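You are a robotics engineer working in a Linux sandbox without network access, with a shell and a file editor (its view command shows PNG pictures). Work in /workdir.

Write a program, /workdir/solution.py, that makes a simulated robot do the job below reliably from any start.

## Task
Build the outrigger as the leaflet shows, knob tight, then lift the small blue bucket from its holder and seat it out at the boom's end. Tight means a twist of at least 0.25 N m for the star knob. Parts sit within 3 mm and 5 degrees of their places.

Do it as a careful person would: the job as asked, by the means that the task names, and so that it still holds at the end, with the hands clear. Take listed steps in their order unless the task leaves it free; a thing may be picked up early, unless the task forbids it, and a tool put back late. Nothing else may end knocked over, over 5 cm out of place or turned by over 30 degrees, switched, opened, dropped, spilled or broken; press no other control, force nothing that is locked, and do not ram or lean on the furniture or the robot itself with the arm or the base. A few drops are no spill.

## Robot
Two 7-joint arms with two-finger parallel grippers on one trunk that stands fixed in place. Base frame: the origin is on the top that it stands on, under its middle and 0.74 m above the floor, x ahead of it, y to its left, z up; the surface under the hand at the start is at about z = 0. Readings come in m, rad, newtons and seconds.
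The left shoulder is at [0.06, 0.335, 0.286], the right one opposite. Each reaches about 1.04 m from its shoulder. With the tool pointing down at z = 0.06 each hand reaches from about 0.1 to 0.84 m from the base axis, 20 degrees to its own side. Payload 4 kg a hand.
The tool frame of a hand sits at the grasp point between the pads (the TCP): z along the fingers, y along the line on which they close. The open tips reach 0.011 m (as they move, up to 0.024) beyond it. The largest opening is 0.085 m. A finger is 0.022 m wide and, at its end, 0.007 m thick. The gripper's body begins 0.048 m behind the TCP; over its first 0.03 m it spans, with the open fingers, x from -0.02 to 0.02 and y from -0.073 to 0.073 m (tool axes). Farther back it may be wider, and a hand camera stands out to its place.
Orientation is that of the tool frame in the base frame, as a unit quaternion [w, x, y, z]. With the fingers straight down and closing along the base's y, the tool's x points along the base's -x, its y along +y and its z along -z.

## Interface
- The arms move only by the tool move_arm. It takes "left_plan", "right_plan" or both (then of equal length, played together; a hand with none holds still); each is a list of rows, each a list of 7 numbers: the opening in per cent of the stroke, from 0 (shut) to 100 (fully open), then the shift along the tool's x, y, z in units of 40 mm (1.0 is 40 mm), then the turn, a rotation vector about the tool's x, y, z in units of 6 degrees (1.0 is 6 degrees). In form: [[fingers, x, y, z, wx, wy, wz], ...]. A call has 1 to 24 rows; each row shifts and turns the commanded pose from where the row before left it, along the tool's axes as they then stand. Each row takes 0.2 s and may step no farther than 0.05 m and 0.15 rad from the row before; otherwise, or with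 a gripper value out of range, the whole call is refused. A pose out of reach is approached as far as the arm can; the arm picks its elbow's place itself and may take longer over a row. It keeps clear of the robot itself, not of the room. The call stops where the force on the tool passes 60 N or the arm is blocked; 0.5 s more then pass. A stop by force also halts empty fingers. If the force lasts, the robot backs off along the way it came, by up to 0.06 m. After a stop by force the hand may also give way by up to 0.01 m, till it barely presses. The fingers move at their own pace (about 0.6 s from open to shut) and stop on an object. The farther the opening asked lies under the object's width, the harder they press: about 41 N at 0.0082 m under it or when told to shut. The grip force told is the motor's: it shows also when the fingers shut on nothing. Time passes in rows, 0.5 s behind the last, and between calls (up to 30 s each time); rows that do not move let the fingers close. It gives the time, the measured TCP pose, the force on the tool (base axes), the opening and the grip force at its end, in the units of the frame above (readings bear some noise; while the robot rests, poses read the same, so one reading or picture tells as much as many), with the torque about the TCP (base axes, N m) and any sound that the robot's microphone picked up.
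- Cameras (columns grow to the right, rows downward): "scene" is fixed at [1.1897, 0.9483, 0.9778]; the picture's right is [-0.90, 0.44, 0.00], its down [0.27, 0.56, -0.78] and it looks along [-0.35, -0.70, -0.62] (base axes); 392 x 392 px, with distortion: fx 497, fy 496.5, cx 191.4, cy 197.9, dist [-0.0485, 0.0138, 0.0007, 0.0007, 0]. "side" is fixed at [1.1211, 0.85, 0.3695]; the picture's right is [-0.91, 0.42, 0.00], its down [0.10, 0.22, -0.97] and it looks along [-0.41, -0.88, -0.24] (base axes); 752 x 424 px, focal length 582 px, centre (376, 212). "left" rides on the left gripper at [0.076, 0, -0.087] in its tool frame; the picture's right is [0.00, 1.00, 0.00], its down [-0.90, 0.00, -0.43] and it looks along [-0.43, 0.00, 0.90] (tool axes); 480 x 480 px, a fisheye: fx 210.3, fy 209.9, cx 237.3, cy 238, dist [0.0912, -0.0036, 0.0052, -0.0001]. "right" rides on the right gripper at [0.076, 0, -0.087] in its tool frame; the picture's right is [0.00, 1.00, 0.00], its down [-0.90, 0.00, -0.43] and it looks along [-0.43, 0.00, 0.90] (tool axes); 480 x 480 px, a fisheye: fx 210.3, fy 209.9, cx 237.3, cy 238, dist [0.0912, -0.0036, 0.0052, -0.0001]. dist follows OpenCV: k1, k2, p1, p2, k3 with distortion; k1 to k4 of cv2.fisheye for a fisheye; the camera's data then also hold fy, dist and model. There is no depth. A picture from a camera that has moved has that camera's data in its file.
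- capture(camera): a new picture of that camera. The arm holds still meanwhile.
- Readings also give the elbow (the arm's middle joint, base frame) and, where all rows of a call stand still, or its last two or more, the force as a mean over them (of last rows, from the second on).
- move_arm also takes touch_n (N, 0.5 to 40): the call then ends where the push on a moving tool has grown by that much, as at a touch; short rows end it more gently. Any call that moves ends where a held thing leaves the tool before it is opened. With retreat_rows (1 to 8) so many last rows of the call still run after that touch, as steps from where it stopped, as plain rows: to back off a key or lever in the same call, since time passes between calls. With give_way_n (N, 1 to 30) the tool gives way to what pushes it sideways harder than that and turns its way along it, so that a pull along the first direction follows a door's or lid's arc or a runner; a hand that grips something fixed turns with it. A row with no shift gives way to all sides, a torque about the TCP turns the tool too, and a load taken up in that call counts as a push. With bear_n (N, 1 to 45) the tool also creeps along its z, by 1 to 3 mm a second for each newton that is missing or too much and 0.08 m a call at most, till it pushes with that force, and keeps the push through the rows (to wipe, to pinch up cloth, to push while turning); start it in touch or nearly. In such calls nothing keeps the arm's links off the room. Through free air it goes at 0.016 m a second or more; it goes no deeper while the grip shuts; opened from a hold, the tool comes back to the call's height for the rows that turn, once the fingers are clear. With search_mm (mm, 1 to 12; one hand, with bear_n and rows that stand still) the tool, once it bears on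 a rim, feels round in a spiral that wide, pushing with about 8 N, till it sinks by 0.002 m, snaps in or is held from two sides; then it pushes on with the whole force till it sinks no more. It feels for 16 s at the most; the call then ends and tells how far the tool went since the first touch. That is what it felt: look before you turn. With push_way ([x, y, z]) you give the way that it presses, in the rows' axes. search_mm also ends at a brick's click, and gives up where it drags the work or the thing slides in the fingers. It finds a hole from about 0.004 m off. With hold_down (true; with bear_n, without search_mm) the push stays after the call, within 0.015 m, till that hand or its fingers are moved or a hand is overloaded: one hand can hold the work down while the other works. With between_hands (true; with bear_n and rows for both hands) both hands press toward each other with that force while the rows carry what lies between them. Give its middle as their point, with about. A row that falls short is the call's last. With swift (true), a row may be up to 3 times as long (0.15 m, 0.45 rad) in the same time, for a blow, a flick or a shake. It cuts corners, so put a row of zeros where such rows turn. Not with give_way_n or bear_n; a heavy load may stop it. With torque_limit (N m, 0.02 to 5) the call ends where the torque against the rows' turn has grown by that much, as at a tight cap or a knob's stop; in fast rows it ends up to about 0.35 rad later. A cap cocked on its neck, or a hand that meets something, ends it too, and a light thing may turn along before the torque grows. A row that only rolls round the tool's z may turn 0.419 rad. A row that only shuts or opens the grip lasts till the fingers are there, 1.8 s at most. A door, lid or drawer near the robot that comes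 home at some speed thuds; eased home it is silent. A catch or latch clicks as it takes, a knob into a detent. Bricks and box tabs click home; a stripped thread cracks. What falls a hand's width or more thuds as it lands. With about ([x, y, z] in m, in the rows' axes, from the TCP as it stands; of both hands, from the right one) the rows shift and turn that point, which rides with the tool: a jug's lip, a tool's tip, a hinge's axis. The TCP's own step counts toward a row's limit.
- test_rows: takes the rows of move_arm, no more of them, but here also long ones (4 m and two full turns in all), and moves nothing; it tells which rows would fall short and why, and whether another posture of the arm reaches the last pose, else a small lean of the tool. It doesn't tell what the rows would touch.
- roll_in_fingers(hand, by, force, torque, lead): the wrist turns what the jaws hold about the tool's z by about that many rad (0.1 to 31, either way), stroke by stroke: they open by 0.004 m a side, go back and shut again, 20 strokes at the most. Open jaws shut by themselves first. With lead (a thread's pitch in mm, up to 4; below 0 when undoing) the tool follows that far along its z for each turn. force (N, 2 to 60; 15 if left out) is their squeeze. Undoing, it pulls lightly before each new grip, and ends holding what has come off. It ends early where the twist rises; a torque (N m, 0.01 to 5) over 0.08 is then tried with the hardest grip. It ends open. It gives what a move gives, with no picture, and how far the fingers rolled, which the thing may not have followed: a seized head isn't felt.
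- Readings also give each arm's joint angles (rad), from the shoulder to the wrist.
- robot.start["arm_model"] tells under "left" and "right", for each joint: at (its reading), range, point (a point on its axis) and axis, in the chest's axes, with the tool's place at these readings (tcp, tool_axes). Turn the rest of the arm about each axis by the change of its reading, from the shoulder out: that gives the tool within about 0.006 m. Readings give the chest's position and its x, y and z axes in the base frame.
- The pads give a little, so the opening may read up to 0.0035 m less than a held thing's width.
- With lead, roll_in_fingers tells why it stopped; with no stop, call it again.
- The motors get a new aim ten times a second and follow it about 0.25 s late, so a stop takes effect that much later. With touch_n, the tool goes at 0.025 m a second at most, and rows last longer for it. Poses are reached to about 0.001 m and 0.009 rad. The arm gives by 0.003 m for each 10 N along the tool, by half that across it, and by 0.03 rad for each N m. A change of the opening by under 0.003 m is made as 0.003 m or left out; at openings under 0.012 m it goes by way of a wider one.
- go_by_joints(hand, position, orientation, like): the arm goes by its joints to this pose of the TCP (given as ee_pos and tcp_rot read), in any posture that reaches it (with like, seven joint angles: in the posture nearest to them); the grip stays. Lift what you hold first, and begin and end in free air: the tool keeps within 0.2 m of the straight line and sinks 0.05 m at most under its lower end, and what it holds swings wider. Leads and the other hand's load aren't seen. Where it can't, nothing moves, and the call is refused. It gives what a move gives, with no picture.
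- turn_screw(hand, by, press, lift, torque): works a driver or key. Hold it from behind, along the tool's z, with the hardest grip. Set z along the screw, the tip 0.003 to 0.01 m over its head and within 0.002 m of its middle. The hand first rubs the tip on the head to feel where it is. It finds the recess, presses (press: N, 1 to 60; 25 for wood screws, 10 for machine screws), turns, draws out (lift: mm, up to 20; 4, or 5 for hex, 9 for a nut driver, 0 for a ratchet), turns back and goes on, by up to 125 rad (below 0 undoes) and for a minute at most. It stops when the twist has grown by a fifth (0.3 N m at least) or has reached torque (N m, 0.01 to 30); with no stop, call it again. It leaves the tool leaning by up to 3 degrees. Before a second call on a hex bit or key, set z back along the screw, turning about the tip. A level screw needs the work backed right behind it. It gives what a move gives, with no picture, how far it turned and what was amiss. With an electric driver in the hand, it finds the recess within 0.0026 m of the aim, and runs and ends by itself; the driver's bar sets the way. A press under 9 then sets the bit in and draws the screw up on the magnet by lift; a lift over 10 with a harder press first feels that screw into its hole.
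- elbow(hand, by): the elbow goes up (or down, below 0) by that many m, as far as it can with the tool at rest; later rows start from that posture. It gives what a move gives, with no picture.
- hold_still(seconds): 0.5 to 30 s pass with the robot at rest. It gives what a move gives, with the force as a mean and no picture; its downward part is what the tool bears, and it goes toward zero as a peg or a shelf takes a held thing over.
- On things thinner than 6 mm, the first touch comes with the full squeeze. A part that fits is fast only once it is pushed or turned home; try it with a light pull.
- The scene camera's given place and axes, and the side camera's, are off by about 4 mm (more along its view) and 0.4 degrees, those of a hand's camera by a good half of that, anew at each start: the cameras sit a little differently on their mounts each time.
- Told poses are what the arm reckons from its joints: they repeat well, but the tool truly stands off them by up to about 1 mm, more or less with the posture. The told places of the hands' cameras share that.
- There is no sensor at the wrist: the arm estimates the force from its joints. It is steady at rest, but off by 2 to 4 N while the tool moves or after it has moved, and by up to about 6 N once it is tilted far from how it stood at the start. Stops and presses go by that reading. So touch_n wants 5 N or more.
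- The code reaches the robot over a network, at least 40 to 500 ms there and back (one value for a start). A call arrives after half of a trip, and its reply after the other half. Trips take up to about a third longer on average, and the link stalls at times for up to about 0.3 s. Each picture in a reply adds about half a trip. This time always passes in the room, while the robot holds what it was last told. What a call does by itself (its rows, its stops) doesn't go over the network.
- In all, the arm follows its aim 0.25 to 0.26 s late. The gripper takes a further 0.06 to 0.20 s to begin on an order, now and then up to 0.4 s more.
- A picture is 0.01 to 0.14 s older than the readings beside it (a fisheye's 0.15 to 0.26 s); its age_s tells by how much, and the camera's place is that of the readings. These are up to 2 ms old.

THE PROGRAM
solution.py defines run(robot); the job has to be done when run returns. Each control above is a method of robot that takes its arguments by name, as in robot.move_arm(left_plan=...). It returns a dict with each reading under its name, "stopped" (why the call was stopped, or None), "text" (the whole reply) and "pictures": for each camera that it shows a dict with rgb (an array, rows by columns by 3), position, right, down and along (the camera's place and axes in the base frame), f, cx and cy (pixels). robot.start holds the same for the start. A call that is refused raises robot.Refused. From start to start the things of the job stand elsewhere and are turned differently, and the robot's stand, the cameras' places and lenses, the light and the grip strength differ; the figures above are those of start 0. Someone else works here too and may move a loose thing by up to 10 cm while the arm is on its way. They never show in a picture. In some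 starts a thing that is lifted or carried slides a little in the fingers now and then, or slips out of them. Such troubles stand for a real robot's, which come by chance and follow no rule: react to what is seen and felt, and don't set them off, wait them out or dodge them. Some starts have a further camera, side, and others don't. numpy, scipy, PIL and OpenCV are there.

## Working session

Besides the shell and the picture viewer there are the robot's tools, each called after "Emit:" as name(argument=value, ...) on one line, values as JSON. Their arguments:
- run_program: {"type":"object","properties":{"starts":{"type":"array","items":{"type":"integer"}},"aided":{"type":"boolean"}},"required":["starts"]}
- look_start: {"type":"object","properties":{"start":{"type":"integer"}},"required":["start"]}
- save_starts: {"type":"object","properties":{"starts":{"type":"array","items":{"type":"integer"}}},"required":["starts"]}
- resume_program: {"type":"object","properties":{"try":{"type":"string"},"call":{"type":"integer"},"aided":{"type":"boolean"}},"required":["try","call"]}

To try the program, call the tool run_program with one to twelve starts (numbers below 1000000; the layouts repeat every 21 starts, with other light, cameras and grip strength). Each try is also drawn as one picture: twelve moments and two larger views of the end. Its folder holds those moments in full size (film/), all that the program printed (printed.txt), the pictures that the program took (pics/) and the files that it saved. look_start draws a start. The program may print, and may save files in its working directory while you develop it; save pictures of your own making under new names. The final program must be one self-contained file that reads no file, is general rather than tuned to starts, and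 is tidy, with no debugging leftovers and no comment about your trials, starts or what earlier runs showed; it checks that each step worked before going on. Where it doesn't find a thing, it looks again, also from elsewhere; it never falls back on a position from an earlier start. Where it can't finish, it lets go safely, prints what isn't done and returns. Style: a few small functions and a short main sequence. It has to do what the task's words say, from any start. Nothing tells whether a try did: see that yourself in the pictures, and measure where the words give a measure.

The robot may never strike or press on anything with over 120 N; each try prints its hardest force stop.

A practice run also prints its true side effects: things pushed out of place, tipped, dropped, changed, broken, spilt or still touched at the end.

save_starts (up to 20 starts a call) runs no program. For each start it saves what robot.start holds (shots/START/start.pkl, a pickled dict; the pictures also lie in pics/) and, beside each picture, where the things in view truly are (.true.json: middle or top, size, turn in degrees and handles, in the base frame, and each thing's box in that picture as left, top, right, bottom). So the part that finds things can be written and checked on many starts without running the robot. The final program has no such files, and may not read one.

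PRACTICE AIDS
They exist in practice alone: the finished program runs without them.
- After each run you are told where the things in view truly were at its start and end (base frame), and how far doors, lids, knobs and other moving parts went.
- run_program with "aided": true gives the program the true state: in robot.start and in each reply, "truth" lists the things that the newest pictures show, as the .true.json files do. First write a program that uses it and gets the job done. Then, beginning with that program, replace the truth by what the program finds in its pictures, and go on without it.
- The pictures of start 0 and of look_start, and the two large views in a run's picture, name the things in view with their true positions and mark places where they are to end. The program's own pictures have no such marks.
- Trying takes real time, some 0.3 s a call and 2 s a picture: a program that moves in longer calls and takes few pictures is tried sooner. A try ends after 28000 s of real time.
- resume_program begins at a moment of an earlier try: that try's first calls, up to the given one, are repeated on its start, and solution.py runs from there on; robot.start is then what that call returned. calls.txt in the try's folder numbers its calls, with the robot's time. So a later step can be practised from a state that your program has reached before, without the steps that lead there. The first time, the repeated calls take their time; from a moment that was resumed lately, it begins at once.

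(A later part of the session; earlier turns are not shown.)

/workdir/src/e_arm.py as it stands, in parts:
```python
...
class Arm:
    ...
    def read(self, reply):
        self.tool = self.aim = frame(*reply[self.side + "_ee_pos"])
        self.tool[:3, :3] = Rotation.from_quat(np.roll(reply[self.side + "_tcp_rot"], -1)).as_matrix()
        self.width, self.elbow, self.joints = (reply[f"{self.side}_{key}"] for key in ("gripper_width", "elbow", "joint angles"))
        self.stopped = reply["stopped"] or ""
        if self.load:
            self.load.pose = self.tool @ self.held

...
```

```bash
cd /workdir && grep -m2 -B9 "set_aside TROUBLE the sleeve lies" runs/032_start224/log.txt | cut -c1-190; grep -B12 -m1 "knob lies askew" runs/032_start203/log.txt | cut -c1-190; grep -h -B1 "left the tool\|not in the fingers" runs/032_*/log.txt | grep "#" | cut -c1-170; python3 -c "
import cv2,numpy as np,glob
fs=sorted(glob.glob('runs/032_start224/pics/*'),key=lambda f:f)
print(len(fs),fs[:3])"
```

```text
  #260 t845 move_arm {'right_plan': 14} p[ 372.9 -149.6  339.8] F[ 0.   2.  -0.4] w33.6  
  #261 t849 move_arm {'left_plan': 20} p[224.1 951.9 293. ] F[1.3 1.5 1.7] w76.5  
  #262 t854 move_arm {'left_plan': 20} p[625.2 456.5 211.1] F[-0.2  1.3  2.5] w76.5  
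  #263 t858 move_arm {'left_plan': 20} p[408.3 108.3  71.9] F[ 0.3 -0.1  2.4] w76.5  
refit[48] sleeve share 0.62 moved [-0.   0.1  1.1  0.3 -0.  -0. ] at [183.2 -35.1   7.9  10.8  89.5 -10.8] ERR [ 1.   1.1 -0.1]
  #265 t861 move_arm {'left_plan': 7} p[409.4 108.8  45.5] F[-0.4  0.4  2.3] w76.5  
  #266 t863 move_arm {'left_plan': 7, 'touch_n': 10} p[408.3 108.7  20.3] F[ 0.2 -0.8  2.3] w76.5  
  #267 t865 move_arm {'left_plan': 4} p[408.4 108.7  20.3] F[ 0.3 -0.9  2.3] w57.9  
  #268 t867 move_arm {'left_plan': 7} p[408.8 108.7  39.9] F[ 0.2 -0.9  1.4] w57.9  
set_aside TROUBLE the sleeve lies askew in the fingers
--
plan_step none [0.4s]
  #303 t967 move_arm {'right_plan': 17} p[ 409.3 -237.1  338.9] F[ 1.4  1.8 -0.6] w33.6  
  #304 t971 move_arm {'left_plan': 17} p[552.3  98.8 216.7] F[0.8 0.5 2. ] w76.5  
  #305 t974 move_arm {'left_plan': 16} p[409.5 105.5  70.6] F[1.3 0.  2.5] w76.5  
refit[51] sleeve share 0.58 moved [-0.  -0.3  0.8  0.1 -0.  -0. ] at [180.9 -34.8   7.9  10.4  89.6 -10.4] ERR [ 0.9  0.9 -0.1]
  #307 t977 move_arm {'left_plan': 7} p[409.7 107.1  46.3] F[ 0.2 -1.5  2.3] w76.5  
  #308 t979 move_arm {'left_plan': 7, 'touch_n': 10} p[409.6 107.4  20.5] F[ 0.5 -0.6  2.3] w76.5  
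  #309 t981 move_arm {'left_plan': 4} p[410.4 107.2  20.4] F[-0.1 -0.4  2.6] w57.9  
  #310 t983 move_arm {'left_plan': 7} p[410.4 107.1  39.7] F[ 0.8 -0.6  1.7] w57.9  
set_aside TROUBLE the sleeve lies askew in the fingers
fallen[24] knob 3 views share 0.88 [-217. -182.    9.] tilt 0 slopes [-0. -0.] up TRUE tilt 0 err [-1.  0. -0.]
survey 5 views; plate [511.9  -80.69  -0.07   0.    -0.   135.01]; plate* [0, 0, 0, 0]; riser* [0, 0, 12, 0]; boom* [70, 0, 44, 0]; leaflet [-10, 249, 0, -12]; bucket [-253, 0, 14, 1]; holde
plan_step knob right cost 0.7 pick [ 13.54   0.67   0.03  25.05 -20.    -0.  ] place [ 20.13   0.42   0.09  19.88 -20.     0.  ] [0.0s]
  #183 t514 move_arm {'left_plan': 18} p[591.9 188.8 379.6] F[ 1.9 -1.2  0.9] w52.8  
  #184 t520 move_arm {'right_plan': 24} p[ 790.2 -109.    78.7] F[ 0.8 -0.3  0.6] w58.0  
refit[25] knob share 0.61 moved [-0.2 -0.8  0.   0.  -0.  -0.8] at [-217.1 -183.2    0.1    0.     0.   -12.2] ERR [ 0.3 -0.3 -0. ]
  #186 t522 move_arm {'right_plan': 7} p[ 791.1 -108.4   53.5] F[ 1.8 -0.3  1.1] w58.0  
  #187 t524 move_arm {'right_plan': 7, 'touch_n': 10} p[ 791.4 -108.4   28.5] F[2.1 0.6 0.1] w58.0  
  #188 t526 move_arm {'right_plan': 4} p[ 791.5 -108.4   28.6] F[2.4 0.6 0.5] w39.6  
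  #189 t528 move_arm {'right_plan': 7} p[ 791.3 -108.    48.6] F[ 2.1  0.2 -0.7] w39.6  
hold[26] knob moved [-0.  -0.3  0.8 -0.5 -0.  -0. ] w 39.6 ERR [-0.2 -0.5  0.3]
  #191 t533 move_arm {'right_plan': 20} p[ 540.5 -116.5  131.3] F[-0.4  0.6 -0.7] w39.2  
fit_part TROUBLE the knob lies askew in the fingers
  #78 t258 move_arm {'right_plan': 18} p[467.  164.5 140.9] F[-0.3 -0.7 -0.4] w0.0 q[ 1.   0.9  0.2  0.9 -0.2  1.3  1.6] stopped in row 5 (right hand): the held thing lef
  #198 t611 move_arm {'left_plan': 19} p[617.9 107.9 139.9] F[ 0.9 -0.9  0.8] w0.0 q[ 0.6  0.8  0.4  1.2 -0.4  1.2  0.7] stopped in row 6 (left hand): the held thing left
  #97 t246 move_arm {'right_plan': 21} p[ 758.6 -453.2  137.2] F[-1.6  0.6  0.8] w0.0 q[-0.2  1.1 -0.2  0.6  0.2  1.3 -0.1] stopped in row 5 (right hand): the held thing 
  #42 t125 move_arm {'left_plan': 4} p[596.1 101.4  26.2] F[ 0.8 -1.6  2.5] w34.0  
  #43 t126 move_arm {'left_plan': 7} p[596.9 101.7  46.2] F[0.5 0.9 2.1] w0.0 q[ 0.4  0.8  0.   1.5 -0.1  0.6  0.5] stopped in row 7 (left hand): the held thing left the 
  #83 t234 move_arm {'right_plan': 17} p[585.   93.6 139. ] F[ 1.8 -0.1  0.7] w0.0 q[ 0.9  1.1  0.6  0.7 -0.4  1.4 -1.4] stopped in row 6 (right hand): the held thing lef
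  #149 t408 move_arm {'right_plan': 20} p[ 788.  -105.4  133.6] F[0.6 0.1 0.2] w0.0 q[ 0.5  1.   0.5  0.9 -0.5  1.   0.3] stopped in row 5 (right hand): the held thing le
  #395 t1213 move_arm {'left_plan': 12} p[410.8 108.  130.9] F[-0.1 -0.1  2. ] w0.0 q[-0.1  1.1 -0.4  1.4 -0.4  1.5  2.4] stopped in row 6 (left hand): the held thing lef
  #70 t181 move_arm {'left_plan': 19} p[630.6 123.  100.2] F[-0.5  2.5  1.3] w0.0 q[ 0.2  0.9 -0.4  1.2  0.3  1.1  0.3] stopped in row 4 (left hand): the held thing left 
242 ['runs/032_start224/pics/000_left.json', 'runs/032_start224/pics/000_left.png', 'runs/032_start224/pics/000_right.json']
```

```bash
cd /workdir && ls runs/032_start224/pics | grep png | sed -n 52,70p | tr '\n' ' '; echo; sed -n 268,271p runs/032_start224/calls.txt | cut -c1-100; ls runs/032_start203/pics | grep png | sed -n 36,64p | tr '\n' ' '; sed -n 190,194p runs/032_start203/calls.txt | cut -c1-100
```

```text
227_right.png 229_right.png 233_right.png 240_left.png 242_right.png 245_right.png 249_left.png 254_left.png 256_left.png 262_left.png 264_left.png 269_left.png 273_left.png 279_left.png 285_right.png 291_right.png 293_right.png 299_right.png 304_left.png 
268 866.6 s move_arm
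269 866.7 s capture
270 870.3 s move_arm
271 873.0 s move_arm
140_right.png 142_right.png 145_right.png 150_right.png 152_right.png 171_left.png 175_right.png 180_right.png 188_right.png 190_right.png 193_right.png 195_right.png 200_right.png 207_left.png 209_right.png 211_left.png 215_right.png 218_left.png 222_right.png 227_right.png 229_right.png 239_right.png 241_right.png 243_right.png 246_right.png 251_right.png 257_left.png 260_right.png 264_right.png 190 527.8 s capture
191 532.6 s move_arm
192 532.7 s capture
193 538.8 s move_arm
194 541.7 s move_arm
```

```bash
cd /workdir && python3 -c "
import cv2,numpy as np,glob
g=lambda f:cv2.imread('runs/'+f)
import os
a=[f for f in ['032_start224/pics/264_left.png','032_start224/pics/269_left.png','032_start203/pics/190_right.png','032_start203/pics/192_right.png'] if os.path.exists('runs/'+f)]
print(a, sorted(glob.glob('runs/032_start203/pics/19*.png')))
cv2.imwrite('v/a.png',np.hstack([cv2.resize(g(f)[130:370,120:360],(360,360),interpolation=cv2.INTER_CUBIC) for f in a]))"
```

```text
['032_start224/pics/264_left.png', '032_start224/pics/269_left.png', '032_start203/pics/190_right.png'] ['runs/032_start203/pics/190_right.png', 'runs/032_start203/pics/193_right.png', 'runs/032_start203/pics/195_right.png']
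```

View /workdir/v/a.png

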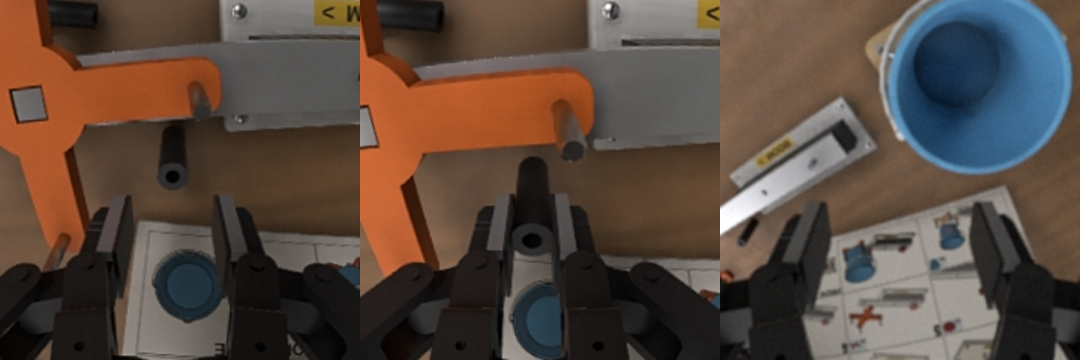

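```bash
cd /workdir && cat > pic.py <<'EOF'
import json,glob,sys,numpy as np,cv2
def nth(d,call):
    n=sum(1 for l in open(d+'/calls.txt').read().split('\n')[:call] if l.endswith('capture'))
    fs=sorted((f for f in glob.glob(d+'/pics/*.png') if not f.split('/')[-1].startswith('000')),key=lambda f:int(f.split('/')[-1].split('_')[0]))
    return fs[n-1]
if __name__=='__main__':
    ims=[]
    for a in sys.argv[1:]:
        d,c=a.split(':'); f=nth('runs/'+d,int(c)); print(f); ims.append(cv2.resize(cv2.imread(f)[130:370,120:360],(360,360),interpolation=cv2.INTER_CUBIC))
    cv2.imwrite('v/a.png',np.hstack(ims))
EOF
head -3 runs/032_start224/calls.txt; python3 pic.py 032_start224:266 032_start224:271 032_start203:191 032_start203:194
```

```text
1 5.7 s move_arm
2 9.6 s move_arm
3 9.7 s capture
runs/032_start224/pics/304_left.png
runs/032_start224/pics/310_left.png
runs/032_start203/pics/227_right.png
runs/032_start203/pics/229_right.png
```

View /workdir/v/a.png

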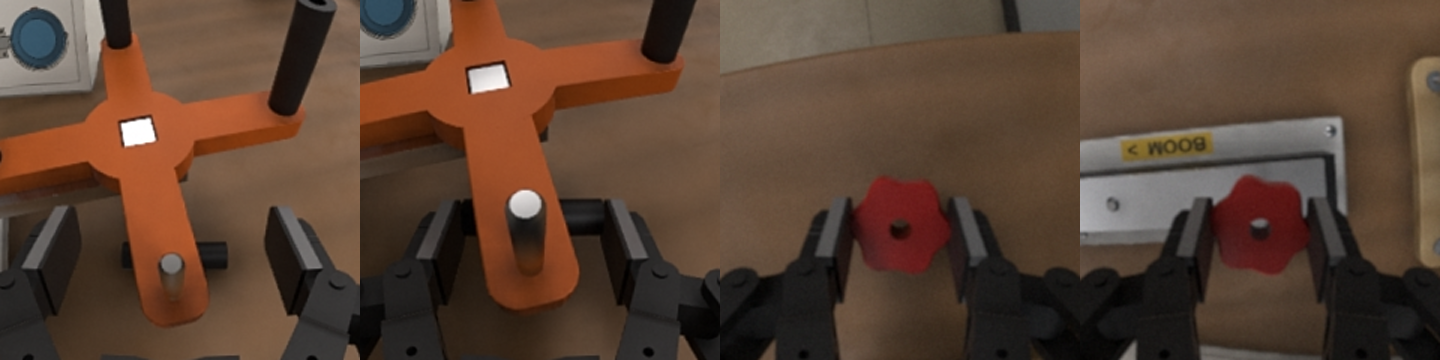

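```bash
cd /workdir && ls && wc -l src/*.py && cat src/a_geom.py src/b_shapes.py
```

```text
__pycache__
all21.sh
brief.sh
build.py
cam.py
chaos.py
dev.py
e1.py
e2.py
ed.py
fitlib.py
grip0.npy
grip1.npy
grip2.npy
gripX.npy
gripX2.npy
he0_right.npy
ls_truth.py
mont.py
mounts.pkl
old
p1.py
p2.py
p3.py
pic.py
pics
plates.pkl
runs
shots
solution.py
src
start0
stub.py
stub_chaos.py
sv.py
t1.py
t10.py
t11.py
t12.py
t13.py
t14.py
t15.py
t16.py
t17.py
t18.py
t19.py
t2.py
t20.py
t21.py
t22.py
t23.py
t24.py
t25.py
t26.py
t27.py
t28.py
t29.py
t3.py
t30.py
t31.py
t32.py
t33.py
t34.py
t35.py
t36.py
t37.py
t38.py
t39.py
t4.py
t40.py
t41.py
t42.py
t43.py
t44.py
t45.py
t46.py
t47.py
t48.py
t49.py
t5.py
t50.py
t51.py
t52.py
t53.py
t54.py
t55.py
t56.py
t6.py
t7.py
t8.py
t9.py
topmap.py
truth.py
v
wrap.py
xarm.py
xlib.py
   80 src/a_geom.py
  174 src/b_shapes.py
  134 src/c_view.py
  194 src/d_find.py
  133 src/e_arm.py
  241 src/f_plan.py
  164 src/g_bench.py
  314 src/h_job.py
 1434 total
import collections
import contextlib
import copy
import functools
import itertools

import cv2
import numpy as np
from scipy.spatial.transform import Rotation

UP = np.array([0.0, 0.0, 1.0])
RANDOM = np.random.default_rng(0)
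inv = np.linalg.inv


class Trouble(Exception):
    """A step did not go as it should."""


# ---------------------------------------------------------------- poses

def rigid(place, turn):
    pose = np.zeros((*place.shape[:-1], 4, 4))
    pose[..., :3, :3], pose[..., :3, 3], pose[..., 3, 3] = turn.as_matrix(), place, 1
    return pose


def frame(x=0.0, y=0.0, z=0.0, yaw=0.0, pitch=0.0, roll=0.0):
    """A 4x4 pose from a place (m) and turns about z, y and x (degrees), or a stack of poses from arrays of these."""
    values = np.stack(np.broadcast_arrays(x, y, z, yaw, pitch, roll), -1)
    return rigid(values[..., :3], Rotation.from_euler("ZYX", values[..., 3:], degrees=True))


def nudge(step):
    """A pose from a shift and a rotation vector."""
    return rigid(step[..., :3], Rotation.from_rotvec(step[..., 3:]))


def difference(a, b):
    """The shift and rotation vector that lead from pose a to pose b, in a's axes."""
    step = inv(a) @ b
    return np.concatenate([step[..., :3, 3], Rotation.from_matrix(step[..., :3, :3]).as_rotvec()], -1)


def apply(pose, points):
    """The points moved by a pose, or by each of a stack of poses."""
    return points @ np.swapaxes(pose[..., :3, :3], -1, -2) + (pose[:, None, :3, 3] if pose.ndim > 2 else pose[:3, 3])


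def raised(pose, height):
    return frame(z=height) @ pose


def backed(pose, distance):
    """A pose of the tool drawn back upward, along its pads if these slope much."""
    across = pose[:3, 1]
    return frame(*distance * unit(UP - across * across[2] * (abs(across[2]) > 0.25))) @ pose


def length(vectors):
    return np.linalg.norm(vectors, axis=-1)


def unit(vectors):
    return vectors / (length(vectors)[..., None] + 1e-12)


def heading(vectors):
    return np.degrees(np.arctan2(vectors[..., 1], vectors[..., 0]))


def apart(a, b):
    return length(a[..., :3, 3] - b[..., :3, 3])


def turns(count):
    return frame(yaw=np.arange(count) * 360 / count)


DOWN = frame(roll=180)
# ---------------------------------------------------------------- shapes

def polygon(corners, z, step=0.003):
    """Points all round a polygon at height z."""
    corners = np.array(corners, float)[:, :2]
    sides = [np.linspace(a, b, max(1, round(length(b - a) / step)), endpoint=False)
             for a, b in zip(corners, np.roll(corners, -1, 0)) if length(b - a) > 1e-6]
    return np.insert(np.vstack(sides), 2, z, axis=1)


def circle(x, y, radius, z, count=24):
    angle = np.arange(count) * 2 * np.pi / count
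    return np.c_[x + radius * np.cos(angle), y + radius * np.sin(angle), np.full(count, z)]


def block(x, y, long, wide, foot, top, radius=0.0):
    """An upright box with rounded corners: its middle, the half sizes of its core, and the radius."""
    return np.array([x, y, (foot + top) / 2, long / 2 - radius, wide / 2 - radius, (top - foot) / 2, radius])


def post(x, y, radius, foot, top):
    return block(x, y, 2 * radius, 2 * radius, foot, top, radius)


def rims(solid, margin=0.0, step=0.003):
    """Points round the top and round the foot of a block."""
    x, y, z, a, b, c, radius = solid
    arcs = [circle(x + u * a, y + v * b, radius + margin, 0)[np.arange(6 * k, 6 * k + 7) % 24]
            for k, (u, v) in enumerate([(1, 1), (-1, 1), (-1, -1), (1, -1)])]
    return polygon(np.vstack(arcs), z + c, step), polygon(np.vstack(arcs), z - c, step)


def gaps(points, solids):
    """How far points (their last axis but one runs over the solids) lie from blocks."""
    x, y, z = np.moveaxis(np.maximum(abs(points - solids[:, :3]) - solids[:, 3:6], 0), -1, 0)
    return np.hypot(np.maximum(np.hypot(x, y) - solids[:, 6], 0), z)


def segments(loop):
    return np.stack([loop, np.roll(loop, -1, 0)], 1)


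def face(loop, eye):
    """The outline of a flat face, as short segments, if the eye is on the side from which it runs anticlockwise."""
    return segments(loop)[:len(loop) * (np.cross(loop, np.roll(loop, -1, 0)).sum(0) @ (eye - loop[0]) > 0)]


def silhouette(top, bottom, eye):
    """The outline of a solid with these two rims, as short segments."""
    facing = (np.cross(bottom - top, np.roll(top, -1, 0) - top) * (eye - top)).sum(1) > 0
    above, below = eye[2] > top[0, 2], eye[2] < bottom[0, 2]
    lines = [segments(top)[facing != above][:, ::1 if above else -1],
             segments(bottom)[facing != below][:, ::-1 if below else 1]]
    for k in np.flatnonzero(facing != np.roll(facing, 1)):
        side = segments(np.linspace(top[k], bottom[k], int(length(top[k] - bottom[k]) / 0.003) + 2))[:-1]
        lines.append(side if facing[k] else side[:, ::-1])
    return np.vstack(lines)


class Shape:
    """A rigid thing: the blocks that it fills, and the edges that show in pictures.

    Each edge is a flat loop or a pair of rims, with a tint: the mix of red, green, blue and redness
    that is larger inside it than outside (all zero: any change of colour counts)."""

    def __init__(self, solids, edges=()):
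        self.solids, self.edges = np.array(solids), edges
        self.hulls = [np.vstack(rims(solid, step=0.012)) for solid in solids]
        self.skin = np.unique(np.vstack(self.hulls).round(3), axis=0)
        self.radius = length(self.skin[:, :2]).max()

    def outline(self, eye):
        lines = [silhouette(*edge, eye) if isinstance(edge, tuple) else face(edge, eye) for edge, _ in self.edges]
        return np.vstack(lines), np.repeat([tint for _, tint in self.edges], [len(line) for line in lines], 0)


class Moved:
    """A shape's outline as it lies in another frame, such as that of the tool that holds it."""

    def __init__(self, shape, pose):
        self.shape, self.pose = shape, pose

    def outline(self, eye):
        lines, tint = self.shape.outline(apply(inv(self.pose), eye))
        return apply(self.pose, lines.reshape(-1, 3)).reshape(-1, 2, 3), tint


ANY, DARK, PALE = (0, 0, 0, 0), (-0.7, -0.5, -0.3, 0), (0, 0.4, 0.9, 0)
RED, ORANGE, YELLOW, BLUE = (0, 0, 0, 100), (1.2, -1.2, 0, 0), (0.5, 0.5, -1, 0), (-0.8, 0, 0.8, 0)
PLATE, LABEL = block(0, 0, 0.219, 0.083, 0, 0.012), block(0.02, -0.0305, 0.07, 0.0155, 0, 0.012)
RISER, BOOM = block(0, 0, 0.19, 0.036, 0, 0.032), block(0, 0, 0.31, 0.034, 0, 0.012)
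STRIP, SLEEVE = block(0, 0, 0.2, 0.05, 0, 0.01), post(0, 0, 0.0079, 0, 0.058)
CROSS = [block(0, 0, 0.17, 0.024, 0, 0.014, 0.008), block(0, 0, 0.024, 0.17, 0, 0.014, 0.008), post(0, 0, 0.0275, 0, 0.014)]
PINS = circle(0, 0, 0.0742, 0.014, 4)
# The bucket's hanging handle is the first half of this ring, a point for each degree.
HANDLE = apply(frame(z=0.12, yaw=3, roll=25), circle(0, 0, 1, 0, 360) * (0.086, -0.094, 0))


def faces(solid, tint):
    """The edges of a box's faces, its top and its underside first."""
    x, y, z, a, b, c, _ = solid
    sides = [(frame(roll=roll), (a, b, c)) for roll in (0, 180)] + [(frame(roll=roll), (a, c, b)) for roll in (90, -90)]
    sides += [(frame(pitch=pitch), (c, b, a)) for pitch in (90, -90)]
    return [(apply(frame(x, y, z) @ turn, polygon([(u, v), (-u, v), (-u, -v), (u, -v)], w)), tint) for turn, (u, v, w) in sides]


def holes(xs, radius, depth):
    return [edge for x in xs for edge in [(circle(x, 0, radius, depth), DARK), (circle(x, 0, radius, 0)[::-1], DARK)]]


def make_shapes():
    """The things on the table, each with its origin in the middle of its underside."""
    lobes = circle(0, 0, 0.0173 + 0.0029 * abs(np.cos(np.arange(48) * np.pi / 8)) ** 3, 0.017, 48)
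    arm = np.array([(24.7, -12, 0), (77, -12, 0), (82.7, -9.7, 0), (85, -4, 0), (85, 4, 0), (82.7, 9.7, 0), (77, 12, 0),
                    (24.7, 12, 0), (19.5, 19.5, 0)]) / 1000
    cross = np.vstack([apply(turn, arm) for turn in turns(4)])
    sheet = apply(frame(y=-0.0965, roll=60), polygon([(-0.21, 0), (0.21, 0), (0.21, 0.304), (-0.21, 0.304)], 0, 0.01))
    return {
        "plate": Shape([PLATE, post(-0.045, 0, 0.004, 0, 0.079), post(0.045, 0, 0.004, 0, 0.0595)],
                       [(rims(PLATE)[0], PALE), (rims(LABEL)[0], YELLOW)]),
        "riser": Shape([RISER], faces(RISER, ANY) + holes((-0.045, 0.045), 0.0045, 0.032)),
        "boom": Shape([BOOM, block(0.135, 0, 0.016, 0.016, 0.012, 0.025)], faces(BOOM, ANY)[:2] + holes((-0.115, -0.025), 0.0045, 0.012)),
        "knob": Shape([post(0, 0, 0.02, 0, 0.018)], [((lobes, lobes - 0.012 * UP), RED)] + holes([0], 0.004, 0.018)),
        "cross": Shape(CROSS + [post(x, y, 0.003, 0.014, 0.048) for x, y, _ in PINS],
                       [((polygon(cross, 0.014), polygon(cross, 0)), ORANGE), *faces(block(0, 0, 0.0166, 0.0166, 0, 0.014), DARK)[:2]]),
        "sleeve": Shape([SLEEVE], [(rims(SLEEVE), DARK)] + holes([0], 0.0036, 0.058)),
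        "bucket": Shape([post(0, 0, 0.064, 0, 0.05), post(0, 0, 0.071, 0.05, 0.095), post(0, 0, 0.08, 0.095, 0.136)]
                        + [post(x, y, 0.007, z - 0.006, z + 0.006) for x, y, z in HANDLE[:181:18]],
                        [((circle(0, 0, 0.079, 0.135, 96), circle(0, 0, 0.079, 0.131, 96)), BLUE)]),
        "holder": Shape([block(0, 0, 0.17, 0.17, 0, 0.014), post(0, 0, 0.07, 0, 0.059)]
                        + [post(x, y, 0.008, 0, 0.059) for radius in (0.078, 0.093) for x, y, _ in circle(0, 0, radius, 0, 8)[1::2]]),
        "strip": Shape([STRIP, block(0, 0, 0.16, 0.008, 0, 0.026)], [(rims(STRIP)[0], PALE)]),
        # The leaflet's foot is drawn in a little: a finger may brush it to fetch what has slid against it.
        "leaflet": Shape([block(0, 0.004 + 0.26 * z, 0.42, 0.185 - 0.52 * z, z - 0.01, z + 0.01) for z in np.arange(14) * 0.02],
                         [(sheet, PALE)]),
        "lying sleeve": Shape([block(0, 0, 0.058, 0.0158, 0, 0.0158)]),
    }


SHAPES = make_shapes()

# Straight edges of the open gripper's outline in its own camera (tool frame, mm; one half).
JAW_EDGES = np.array([
    [11.0, -47.34, 7.73, 11.0, -41.44, 7.41], [8.67, -42.6, 11.21, -8.23, -42.6, 11.37],
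    [-11.0, -42.6, 6.38, -11.0, -42.6, -21.16], [6.86, -55.95, -22.36, 6.96, -55.79, -2.42],
    [12.31, -69.54, -69.72, 12.02, -73.42, -41.86], [16.68, -30.34, -47.59, 16.6, -20.63, -58.92],
    [17.21, -28.14, -68.35, 17.19, -37.51, -57.35], [-11.43, -58.44, -64.63, -11.37, -61.61, -39.83],
    [10.5, -12.24, -48.26, 10.26, -6.99, -48.22], [8.05, -37.36, -73.95, 8.19, -31.24, -65.58]]) / 1000
CAMERA_MOUNT = frame(0.0757, 0, -0.0867, pitch=-25.48) @ frame(yaw=90)


class Jaws:
    def outline(self, eye):
        half = np.vstack([segments(np.linspace(edge[3:], edge[:3], 9))[:-1] for edge in JAW_EDGES])
        lines = np.vstack([half, half[:, ::-1] * (1, -1, 1)])
        return lines, np.tile(DARK, (len(lines), 1))


def tip_reach(width):
    """How far the finger tips stand out beyond the TCP at this opening."""
    return np.sqrt(0.057 ** 2 - (width / 2 - 0.0056) ** 2) - 0.0325


@functools.cache
def gripper_pieces(width):
    """Points on the edges of the gripper's convex pieces at this opening, in the tool frame."""
    y, z = width / 2, tip_reach(width)
    sections = [(0.011, [(y, z), (y + 0.007, z), (y + 0.0135, z - 0.014), (y + 0.0135, z - 0.04), (y, z - 0.038)]),
                (0.0175, [(y, z - 0.049), (y + 0.006, z - 0.043), (y + 0.014, z - 0.049), (0.02, -0.085), (0.005, -0.085)]),
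                (0.0125, [(y + 0.008, z - 0.04), (y + 0.035, z - 0.042), (0.064 + y / 4, -0.075), (0.03, -0.1)]),
                (0.02, [(0, -0.06), (0.016, -0.06), (0.045, -0.08), (0.045, -0.1), (0, -0.1)]),
                (0.011, [(0, -0.048), (0.0125, -0.048), (0.0125, -0.08), (0, -0.08)])]
    return [np.vstack([np.roll(polygon(corners, x, 0.009), 1, 1) for x in (-half, 0, half)]) * (1, side, 1)
            for half, corners in sections for side in (-1, 1)]
```

```bash
cd /workdir && cat src/c_view.py src/d_find.py
```

```text
# ---------------------------------------------------------------- pictures

# Colours as logarithms of green, red / green and blue / green, each less that of the table top.
TONES = [("table", 0, 0, 0), ("table", -0.55, 0.02, -0.02), ("table", 0.1, -0.08, 0.1), ("floor", 0, -0.17, 0.03),
         ("dark", -0.4, -0.25, 0.27), ("dark", -1.2, -0.1, 0.13), ("pale", 0.4, -0.25, 0.27), ("pale", 0.8, -0.22, 0.2),
         ("red", -0.7, 0.8, 0.18), ("red", -0.2, 0.4, 0.2), ("orange", 0.1, 0.38, -0.33), ("orange", -0.5, 0.5, -0.4),
         ("blue", 0, -0.8, 0.57), ("yellow", 0.55, -0.1, -0.55), ("wood", 0.52, -0.1, 0)]


def table_tone(tones):
    """The table top's tone: the reddest of the browns that are common in a picture."""
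    browns = tones[(abs(tones - (4.5, 0.26, -0.3)) < (1.0, 0.17, 0.22)).all(1)]
    if len(browns) < 100:
        return np.array([4.5, 0.27, -0.3])
    tone = np.median(browns[browns[:, 1] >= np.percentile(browns[:, 1], 85)], 0)
    for _ in range(6):
        tone = np.average(browns, 0, np.exp(-length((browns - tone) / (0.6, 0.04, 0.06)) ** 2))
    return tone


def sample(image, pixels, how=cv2.INTER_LINEAR):
    return cv2.remap(image, (pixels if pixels.ndim > 2 else pixels[None]).astype(np.float32), None, how)


class View:
    """A picture with the pose of its camera and a mask of what is not hidden in it."""

    def __init__(self, picture, pose=None):
        self.picture, self.pose, self.labels = picture, pose, None
        self.rgb = cv2.GaussianBlur(picture["rgb"].astype(np.float32), (0, 0), 0.6)
        if pose is None:
            self.pose = np.eye(4)
            self.pose[:3] = np.array([picture[key] for key in ("right", "down", "along", "position")]).T
        rows, columns = np.indices(self.rgb.shape[:2])
        lens = 258 if picture.get("model") == "fisheye" else np.inf
        self.clear = np.float32(np.hypot(columns - picture["cx"], rows - picture["cy"]) < lens)

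    def pixels(self, points):
        picture = self.picture
        x, y, z = np.moveaxis(apply(inv(self.pose), points), -1, 0)
        off = np.hypot(x, y) + 1e-9
        angle = np.arctan2(off, z)
        k = picture.get("dist", np.zeros(4))
        if picture.get("model") == "fisheye":
            radius = angle * np.polyval([*k[::-1], 1], np.minimum(angle, 1.5) ** 2)
        else:
            slope = np.tan(np.minimum(angle, 0.9))
            radius = slope * np.polyval([k[1], k[0], 1], slope ** 2)
        return np.stack([picture["f"] * x / off * radius + picture["cx"] - 0.5,
                         picture.get("fy", picture["f"]) * y / off * radius + picture["cy"] - 0.5], -1)

    def behind(self, hulls):
        """A copy in which convex bodies, given by points on their edges, are masked."""
        view = copy.copy(self)
        view.clear = self.clear.copy()
        for points in hulls:
            hull = cv2.convexHull(self.pixels(points).round().astype(np.int32))
            cv2.fillConvexPoly(view.clear, hull, 0)
            cv2.polylines(view.clear, [hull], True, 0, 2)
        return view

    def within(self, loop):
        """A copy in which all that lies outside a loop of points is masked."""
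        view = copy.copy(self)
        view.clear = self.clear * cv2.fillPoly(0 * self.clear, [self.pixels(loop).round().astype(np.int32)], 1)
        return view

    def shows(self, colours):
        """An image that is 1 where the picture has one of these colours and -1 elsewhere."""
        if self.labels is None:
            red, green, blue = np.moveaxis(np.log(self.rgb + 2), -1, 0)
            tones = np.dstack([green, red - green, blue - green])
            tones -= table_tone(tones[self.clear > 0][::7])
            self.labels = np.argmin([((tones - np.float32(tone[1:])) ** 2) @ np.float32([0.09, 1, 1]) for tone in TONES], 0)
        return np.float32([1 if tone[0] in colours else -1 for tone in TONES])[self.labels]


def edge_offsets(view, where, outward, tint, reach):
    """How many pixels outward of each point the picture's edge lies, and how clear it is (0 to 1)."""
    steps = np.arange(-reach - 1, reach + 1.1, 0.25)
    line = where[:, None] + steps[:, None] * outward[:, None]
    across = outward[:, None, ::-1] * (1, -1)
    rgb = abs(sum(sample(view.rgb, line + k * across, cv2.INTER_CUBIC) for k in (-1, 0, 1)) / 3)
    tinted = (np.dstack([rgb, np.log((rgb[..., 0] + 10) / (rgb[..., 1] + 10))]) * tint[:, None]).sum(2)
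    light = rgb ** 2 / (2 * rgb.mean(1, keepdims=True) + 1)
    strength = np.where(tint.any(1)[:, None], tinted[:, :-4] - tinted[:, 4:], length(light[:, :-4] - light[:, 4:]))
    before, here, after = strength[:, :-2], strength[:, 1:-1], strength[:, 2:]
    peaks = np.where((here >= before) & (here > after), here, 0)
    best = np.arange(len(where)), np.argmax(np.minimum(peaks, 60) * np.exp(-(steps[3:-3] / reach) ** 2), 1)
    fine = 0.125 * (before - after)[best] / np.minimum((before - 2 * here + after)[best], -1e-3)
    return steps[3:-3][best[1]] + fine.clip(-0.25, 0.25), ((peaks[best] - 3) / 12).clip(0, 1)


def edge_rows(view, shape, pose, reach):
    """A row for each bit of a shape's outline in view: its offset, its clarity, its slopes by the pose."""
    lines, tint = shape.outline(apply(inv(pose), view.pose[:3, 3]))
    ends = view.pixels(apply(pose, lines))
    shown = len(lines) and sample(view.clear, ends.mean(1))[0] > 0.99
    if not np.any(shown):
        return np.zeros((0, 8))
    lines, tint, ends = lines[shown], tint[shown], ends[shown]
    where, outward = ends.mean(1), unit(ends[:, 1] - ends[:, 0])[:, ::-1] * (-1, 1)
    moved = [view.pixels(apply(pose @ nudge(1e-5 * axis), lines)).mean(1) for axis in np.eye(6)]
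    return np.column_stack([*edge_offsets(view, where, outward, tint, reach), ((moved - where) * outward).sum(2).T / 1e-5])


def fit(views, shape, pose, spread, reaches=(6, 4, 2.5, 1.5)):
    """Lays a shape's edges on those of pictures, from a pose known to within spread (m, rad).

    A seventh unknown takes up the part of a pixel by which blur swells or shrinks the whole outline.
    Gives the pose and the share of the outline in view that was found there."""
    step, spread = np.zeros(7), np.array([*spread, 0.4])
    for reach in reaches:
        rows = np.vstack([np.zeros((0, 8))] + [edge_rows(view, shape, pose @ nudge(step[:6]), reach) for view in views])
        if len(rows) < 15:
            return pose, 0.0
        offset, clarity, slopes, change = rows[:, 0] - step[6], rows[:, 1], np.c_[rows[:, 2:], np.ones(len(rows))], np.zeros(7)
        for tolerance in np.array([1, 0.5, 0.3, 0.2, 0.2]) * reach:
            weight = 4 * clarity / (1 + ((offset - slopes @ change) / tolerance) ** 2)
            change = np.linalg.solve(slopes.T @ (slopes * weight[:, None]) + np.diag(spread ** -2),
                                     slopes.T @ (weight * offset) - step / spread ** 2)
        step += change
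    return pose @ nudge(step[:6]), np.mean((clarity > 0.1) & (abs(offset - slopes @ change) < 0.7))


def best_fit(views, shape, guesses, spread, **how):
    return max((fit(views, shape, guess, spread, **how) for guess in guesses), key=lambda found: found[1])


def camera_mount(picture):
    """Where a hand's camera truly sits in the tool frame, from the open jaws in its picture."""
    guesses = [inv(CAMERA_MOUNT @ frame(z=z)) for z in (-0.004, 0, 0.004)]
    tool, share = best_fit([View(picture, np.eye(4))], Jaws(), guesses, [0.003] * 6, reaches=(9, 6, 4, 2.5, 1.5))
    return inv(tool) if share > 0.5 else CAMERA_MOUNT
# ---------------------------------------------------------------- finding things

CELL = 0.004
LYING = frame(-0.029, 0, 0.0079, pitch=90)
FLAT, FREE = (0.004, 0.004, 0.00005, 0.0002, 0.0002, 0.05), (0.01, 0.01, 0.01, 0.3, 0.3, 0.3)
# How things look from afar: their colours, the heights at which to slice them, the turns (degrees) to try.
LOOKS = {"plate": ("pale yellow", [0.0119], range(0, 180, 5)),
         "leaflet": ("pale", [0.001], range(0, 360, 4)),
         "bucket": ("blue", [0.1, 0.135], [0]),
         "strip": ("wood", [0.0099], range(0, 180, 5)),
         "cross": ("orange red", [0.01], range(0, 90, 6)),
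         "knob": ("red", [0.012], [0]),
         "boom": ("pale dark", [0.01], range(0, 180, 3)),
         "riser": ("dark", [0.01, 0.028], range(0, 180, 5)),
         "sleeve": ("dark", [0.015, 0.03, 0.05], [0]),
         "lying sleeve": ("dark", [0.008], range(0, 180, 12))}

# What colours leave open: which way round a thing lies, how the knob's lobes stand, whether the bucket is in its holder.
GUESSES = {"plate": turns(2), "boom": turns(2), "knob": turns(18)[:3], "bucket": [frame(z=0.014), frame()]}
# Coloured spots that tell how a thing is turned: the plate's label; the handle, its hinges and the wall beside them.
MARKS = {"plate": [("yellow", rims(LABEL, -0.004)[0])],
         "bucket": [("pale", HANDLE[:181:3]), ("pale", HANDLE[[-1, 181]]), ("blue", HANDLE[[-4, 184]])]}


class Thing:
    def __init__(self, name, pose, shape=None):
        self.name, self.pose, self.shape = name, pose, shape or SHAPES[name]
        self.seated = self.tumbled = False

    def hulls(self):
        return [apply(self.pose, hull) for hull in self.shape.hulls]

    def lies(self):
        return abs(self.pose[2, 2]) < 0.5 and not self.tumbled

    def attitude(self):
        """The pose, over the origin, in which the thing would rest on the side that is now most nearly down."""
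        axis = abs(self.pose[2, :3]).argmax()
        pose = rigid(0 * UP, Rotation.align_vectors([UP], [self.pose[:3, axis] * np.sign(self.pose[2, axis])])[0]) @ self.pose
        middle = apply(pose, self.shape.solids[0, :3])
        return frame(-middle[0], -middle[1], -apply(pose, self.shape.skin)[:, 2].min()) @ pose

    def middle(self):
        return apply(self.pose, self.shape.solids[0, :3])

    def covers(self, point, margin=0.0):
        """Whether a point lies over or under the thing."""
        local = apply(inv(self.pose), point)
        return gaps(np.c_[np.tile(local[:2], (len(self.shape.solids), 1)), self.shape.solids[:, 2]], self.shape.solids).min() <= margin

    def refit(self, views, spread=FLAT, guesses=(np.eye(4),), **how):
        """Corrects the place and the heading by the nearest pictures; gives the share of the outline that was found."""
        nearest, level = sorted(views, key=lambda view: apart(view.pose, self.pose))[:3], frame(*self.pose[:3, 3])
        outline = Moved(self.shape, inv(level) @ self.pose)
        level, share = best_fit(nearest, outline, [level @ guess for guess in guesses], spread, **how)
        self.pose = level @ outline.pose
        return share


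def grid(centre, span):
    steps = CELL * np.arange(-round(span / CELL), round(span / CELL) + 1)
    return np.stack(np.meshgrid(centre[0] + steps, centre[1] + steps, [0.0], indexing="ij"), -1)[:, :, 0]


def evidence(views, points, colours):
    """From 1 to -1: whether the pictures show these colours at the points. Near pictures count more."""
    total, weights = 0, 1e4
    for view in views:
        pixels = view.pixels(points)
        weight = sample(view.clear, pixels) * (view.picture["f"] / length(points - view.pose[:3, 3])) ** 2
        total, weights = total + weight * sample(view.shows(colours), pixels), weights + weight
    return np.float32(total / weights)


@functools.cache
def stencil(shape, z, yaw):
    """Weights that are positive inside a slice of a shape and negative just round it."""
    cells = apply(frame(z=z, yaw=-yaw), grid((0, 0), shape.radius + 0.02))
    gap = gaps(cells[:, :, None], shape.solids).min(2)
    inside, around = gap == 0, (gap > 0.004) & (gap < 0.016)
    return np.float32(inside / inside.sum() - around / around.sum()) / 2


def likely_places(views, name, centre, span):
    """The poses on the table where a thing's colours fit, the best first, each with a score up to 1."""
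    colours, heights, yaws = LOOKS[name]
    cells = grid(centre, span)
    layers = [evidence(views, cells + z * UP, colours) for z in heights]
    scores = np.array([np.mean([cv2.filter2D(layer, -1, stencil(SHAPES[name], z, yaw), borderType=cv2.BORDER_CONSTANT)
                                for z, layer in zip(heights, layers)], 0) for yaw in yaws])
    best = scores.max(0)
    while best.max() > 0.2:
        cell = np.unravel_index(best.argmax(), best.shape)
        yield frame(*cells[cell], yaws[scores[:, cell[0], cell[1]].argmax()]), best[cell]
        best[length(cells - cells[cell]) < max(0.018, SHAPES[name].radius / 5)] = -1


def recognise(views, look, pose, known):
    """The thing that shows at a likely place, standing on whatever is there, and how well it fits."""
    thing = Thing(look.split()[-1], pose @ LYING if look == "lying sleeve" else pose)
    if look == "leaflet":
        return thing, thing.refit(views, (0.02, 0.02, *FLAT[2:5], 0.1), turns(2), reaches=(16, 10, 6, 3, 2))
    floors = [other.shape.solids[0, 5] * 2 for other in known if other.name in ("plate", "strip") and other.covers(pose[:3, 3])]
    thing.pose = raised(thing.pose, max(floors, default=0))
    return thing, thing.refit(views, guesses=GUESSES.get(look, turns(1)))


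def taken(point, things):
    """Whether a point lies in one of these things, the flat ones aside."""
    return any(gaps(apply(inv(thing.pose), point), thing.shape.solids).min() < 0.004
               for thing in things if thing.name not in ("plate", "strip", "holder"))


def candidates(views, name, centre, span, known):
    """(Score, thing) for all that looks like a thing of one kind round a centre, the best first."""
    found = []
    for look in [look for look in LOOKS if look.endswith(name)]:
        places = (place for place in likely_places(views, look, centre, span) if not taken(place[0][:3, 3], known))
        for pose, score in itertools.islice(places, {"leaflet": 16, "sleeve": 10}.get(look, 6)):
            thing, share = recognise(views, look, pose, known)
            found.append((score * share, thing))
    return sorted(found, key=lambda pair: -pair[0])


def turn_to_marks(views, thing, count):
    """Turns a thing about its axis, in count steps, to where the pictures show its marks."""
    poses = thing.pose @ turns(count)
    scores = sum(evidence(views, apply(poses, points), colours).mean(1) for colours, points in MARKS[thing.name])
    thing.pose = poses[scores.argmax()]


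# ---------------------------------------------------------------- finding a part that has fallen

@functools.cache
def surface(shape):
    """Points spread over a shape's surface, and the normals there."""
    def gap(points):
        return gaps(points[:, None], shape.solids).min(1)

    cloud = RANDOM.uniform(shape.skin.min(0) - 0.001, shape.skin.max(0) + 0.001, (40000, 3))
    points = cloud[abs(gap(cloud) - 0.0004) < 0.0004][:300]
    return points, unit(np.transpose([gap(points + 1e-4 * axis) - gap(points) for axis in np.eye(3)]))


def rough_poses(views, name, centre):
    """Poses of any attitude near a centre in which a part covers most of its colours: the ends of random uphill walks."""
    colours, (points, normals) = LOOKS[name][0], surface(SHAPES[name])
    images, levers = [view.shows(colours) * view.clear for view in views], np.sqrt(points.var(0).sum() - points.var(0))

    def cover(poses):
        total, placed = 0, apply(poses, points)
        for view, image in zip(views, images):
            rays = apply(inv(poses), view.pose[None, :3, 3]) - points
            total += (sample(image, view.pixels(placed)) * (rays * normals).sum(2).clip(0) / length(rays) ** 3).mean(1)
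        return total * (placed[..., 2].mean(1) < 0.1) / (1 - 50 * placed[..., 2].min(1).clip(max=0))

    places = RANDOM.uniform((-0.2, -0.2, 0.005), (0.2, 0.2, 0.11), (30000, 3)) + centre * (1, 1, 0)
    places = places[np.argsort(-evidence(views, places, colours)[0])[:600]]
    poses = rigid(places, Rotation.random(len(places), random_state=RANDOM))
    scores = cover(poses)
    for stride in np.geomspace(0.02, 0.001, 200):
        steps = RANDOM.normal(0, stride, (len(poses), 6)) * RANDOM.integers(0, 2, (len(poses), 6))
        tried = poses @ nudge(steps / np.r_[1, 1, 1, levers])
        gains = cover(tried) - scores
        poses[gains > 0], scores = tried[gains > 0], scores + gains.clip(0)
        best = np.argsort(-scores)[:max(int(0.97 * len(poses)), 16)]
        poses, scores = poses[best], scores[best]
    return poses


def likelihood(thing):
    """What speaks for a pose besides the pictures: resting on the table, not sunk into it, the right way up."""
    skin = apply(thing.pose, thing.shape.skin)
    foot = np.float32(skin[skin[:, 2] < 0.004, :2])
    rests = len(foot) and cv2.pointPolygonTest(cv2.convexHull(foot), tuple(thing.middle()[:2]), True) > -0.003
    return 0.05 * rests - 0.2 * (skin[:, 2].min() < -0.006) + 0.01 * thing.pose[2, 2]


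def fallen(views, bare, guess):
    """(Share of the outline found, part) for the part that best fits pictures, near a guess and in whatever attitude.

    The bare pictures are the same ones with all masked that could be taken for the part."""
    name, shape, middle = guess.name, guess.shape, frame(*guess.shape.solids[0, :3])
    rough = [guess.pose, *rough_poses(bare, name, guess.middle())]
    spins, found = GUESSES["knob"] if name == "knob" else turns(2), []
    pose, _ = best_fit(views, shape, [pose @ spin for pose in rough for spin in spins], FREE, reaches=(10, 6, 4, 2.5, 1.5))
    for roll, spin in itertools.product(range(0, 360, 30), spins):
        free = Thing(name, pose @ middle @ frame(roll=roll) @ spin @ inv(middle))
        free.pose, share = fit(views, shape, free.pose, FREE, reaches=(10, 6, 4, 2.5, 1.5))
        level = Thing(name, frame(*free.middle()[:2]) @ free.attitude())
        free.tumbled, level.tumbled = True, level.pose[2, 2] < 0.5
        same = length(apply(free.pose, shape.skin) - apply(level.pose, shape.skin)).max() < 0.006
        found += [(share, free), (max(level.refit(views), share * same) + 0.05, level)]
    return max(found, key=lambda pair: pair[0] + likelihood(pair[1]))
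```

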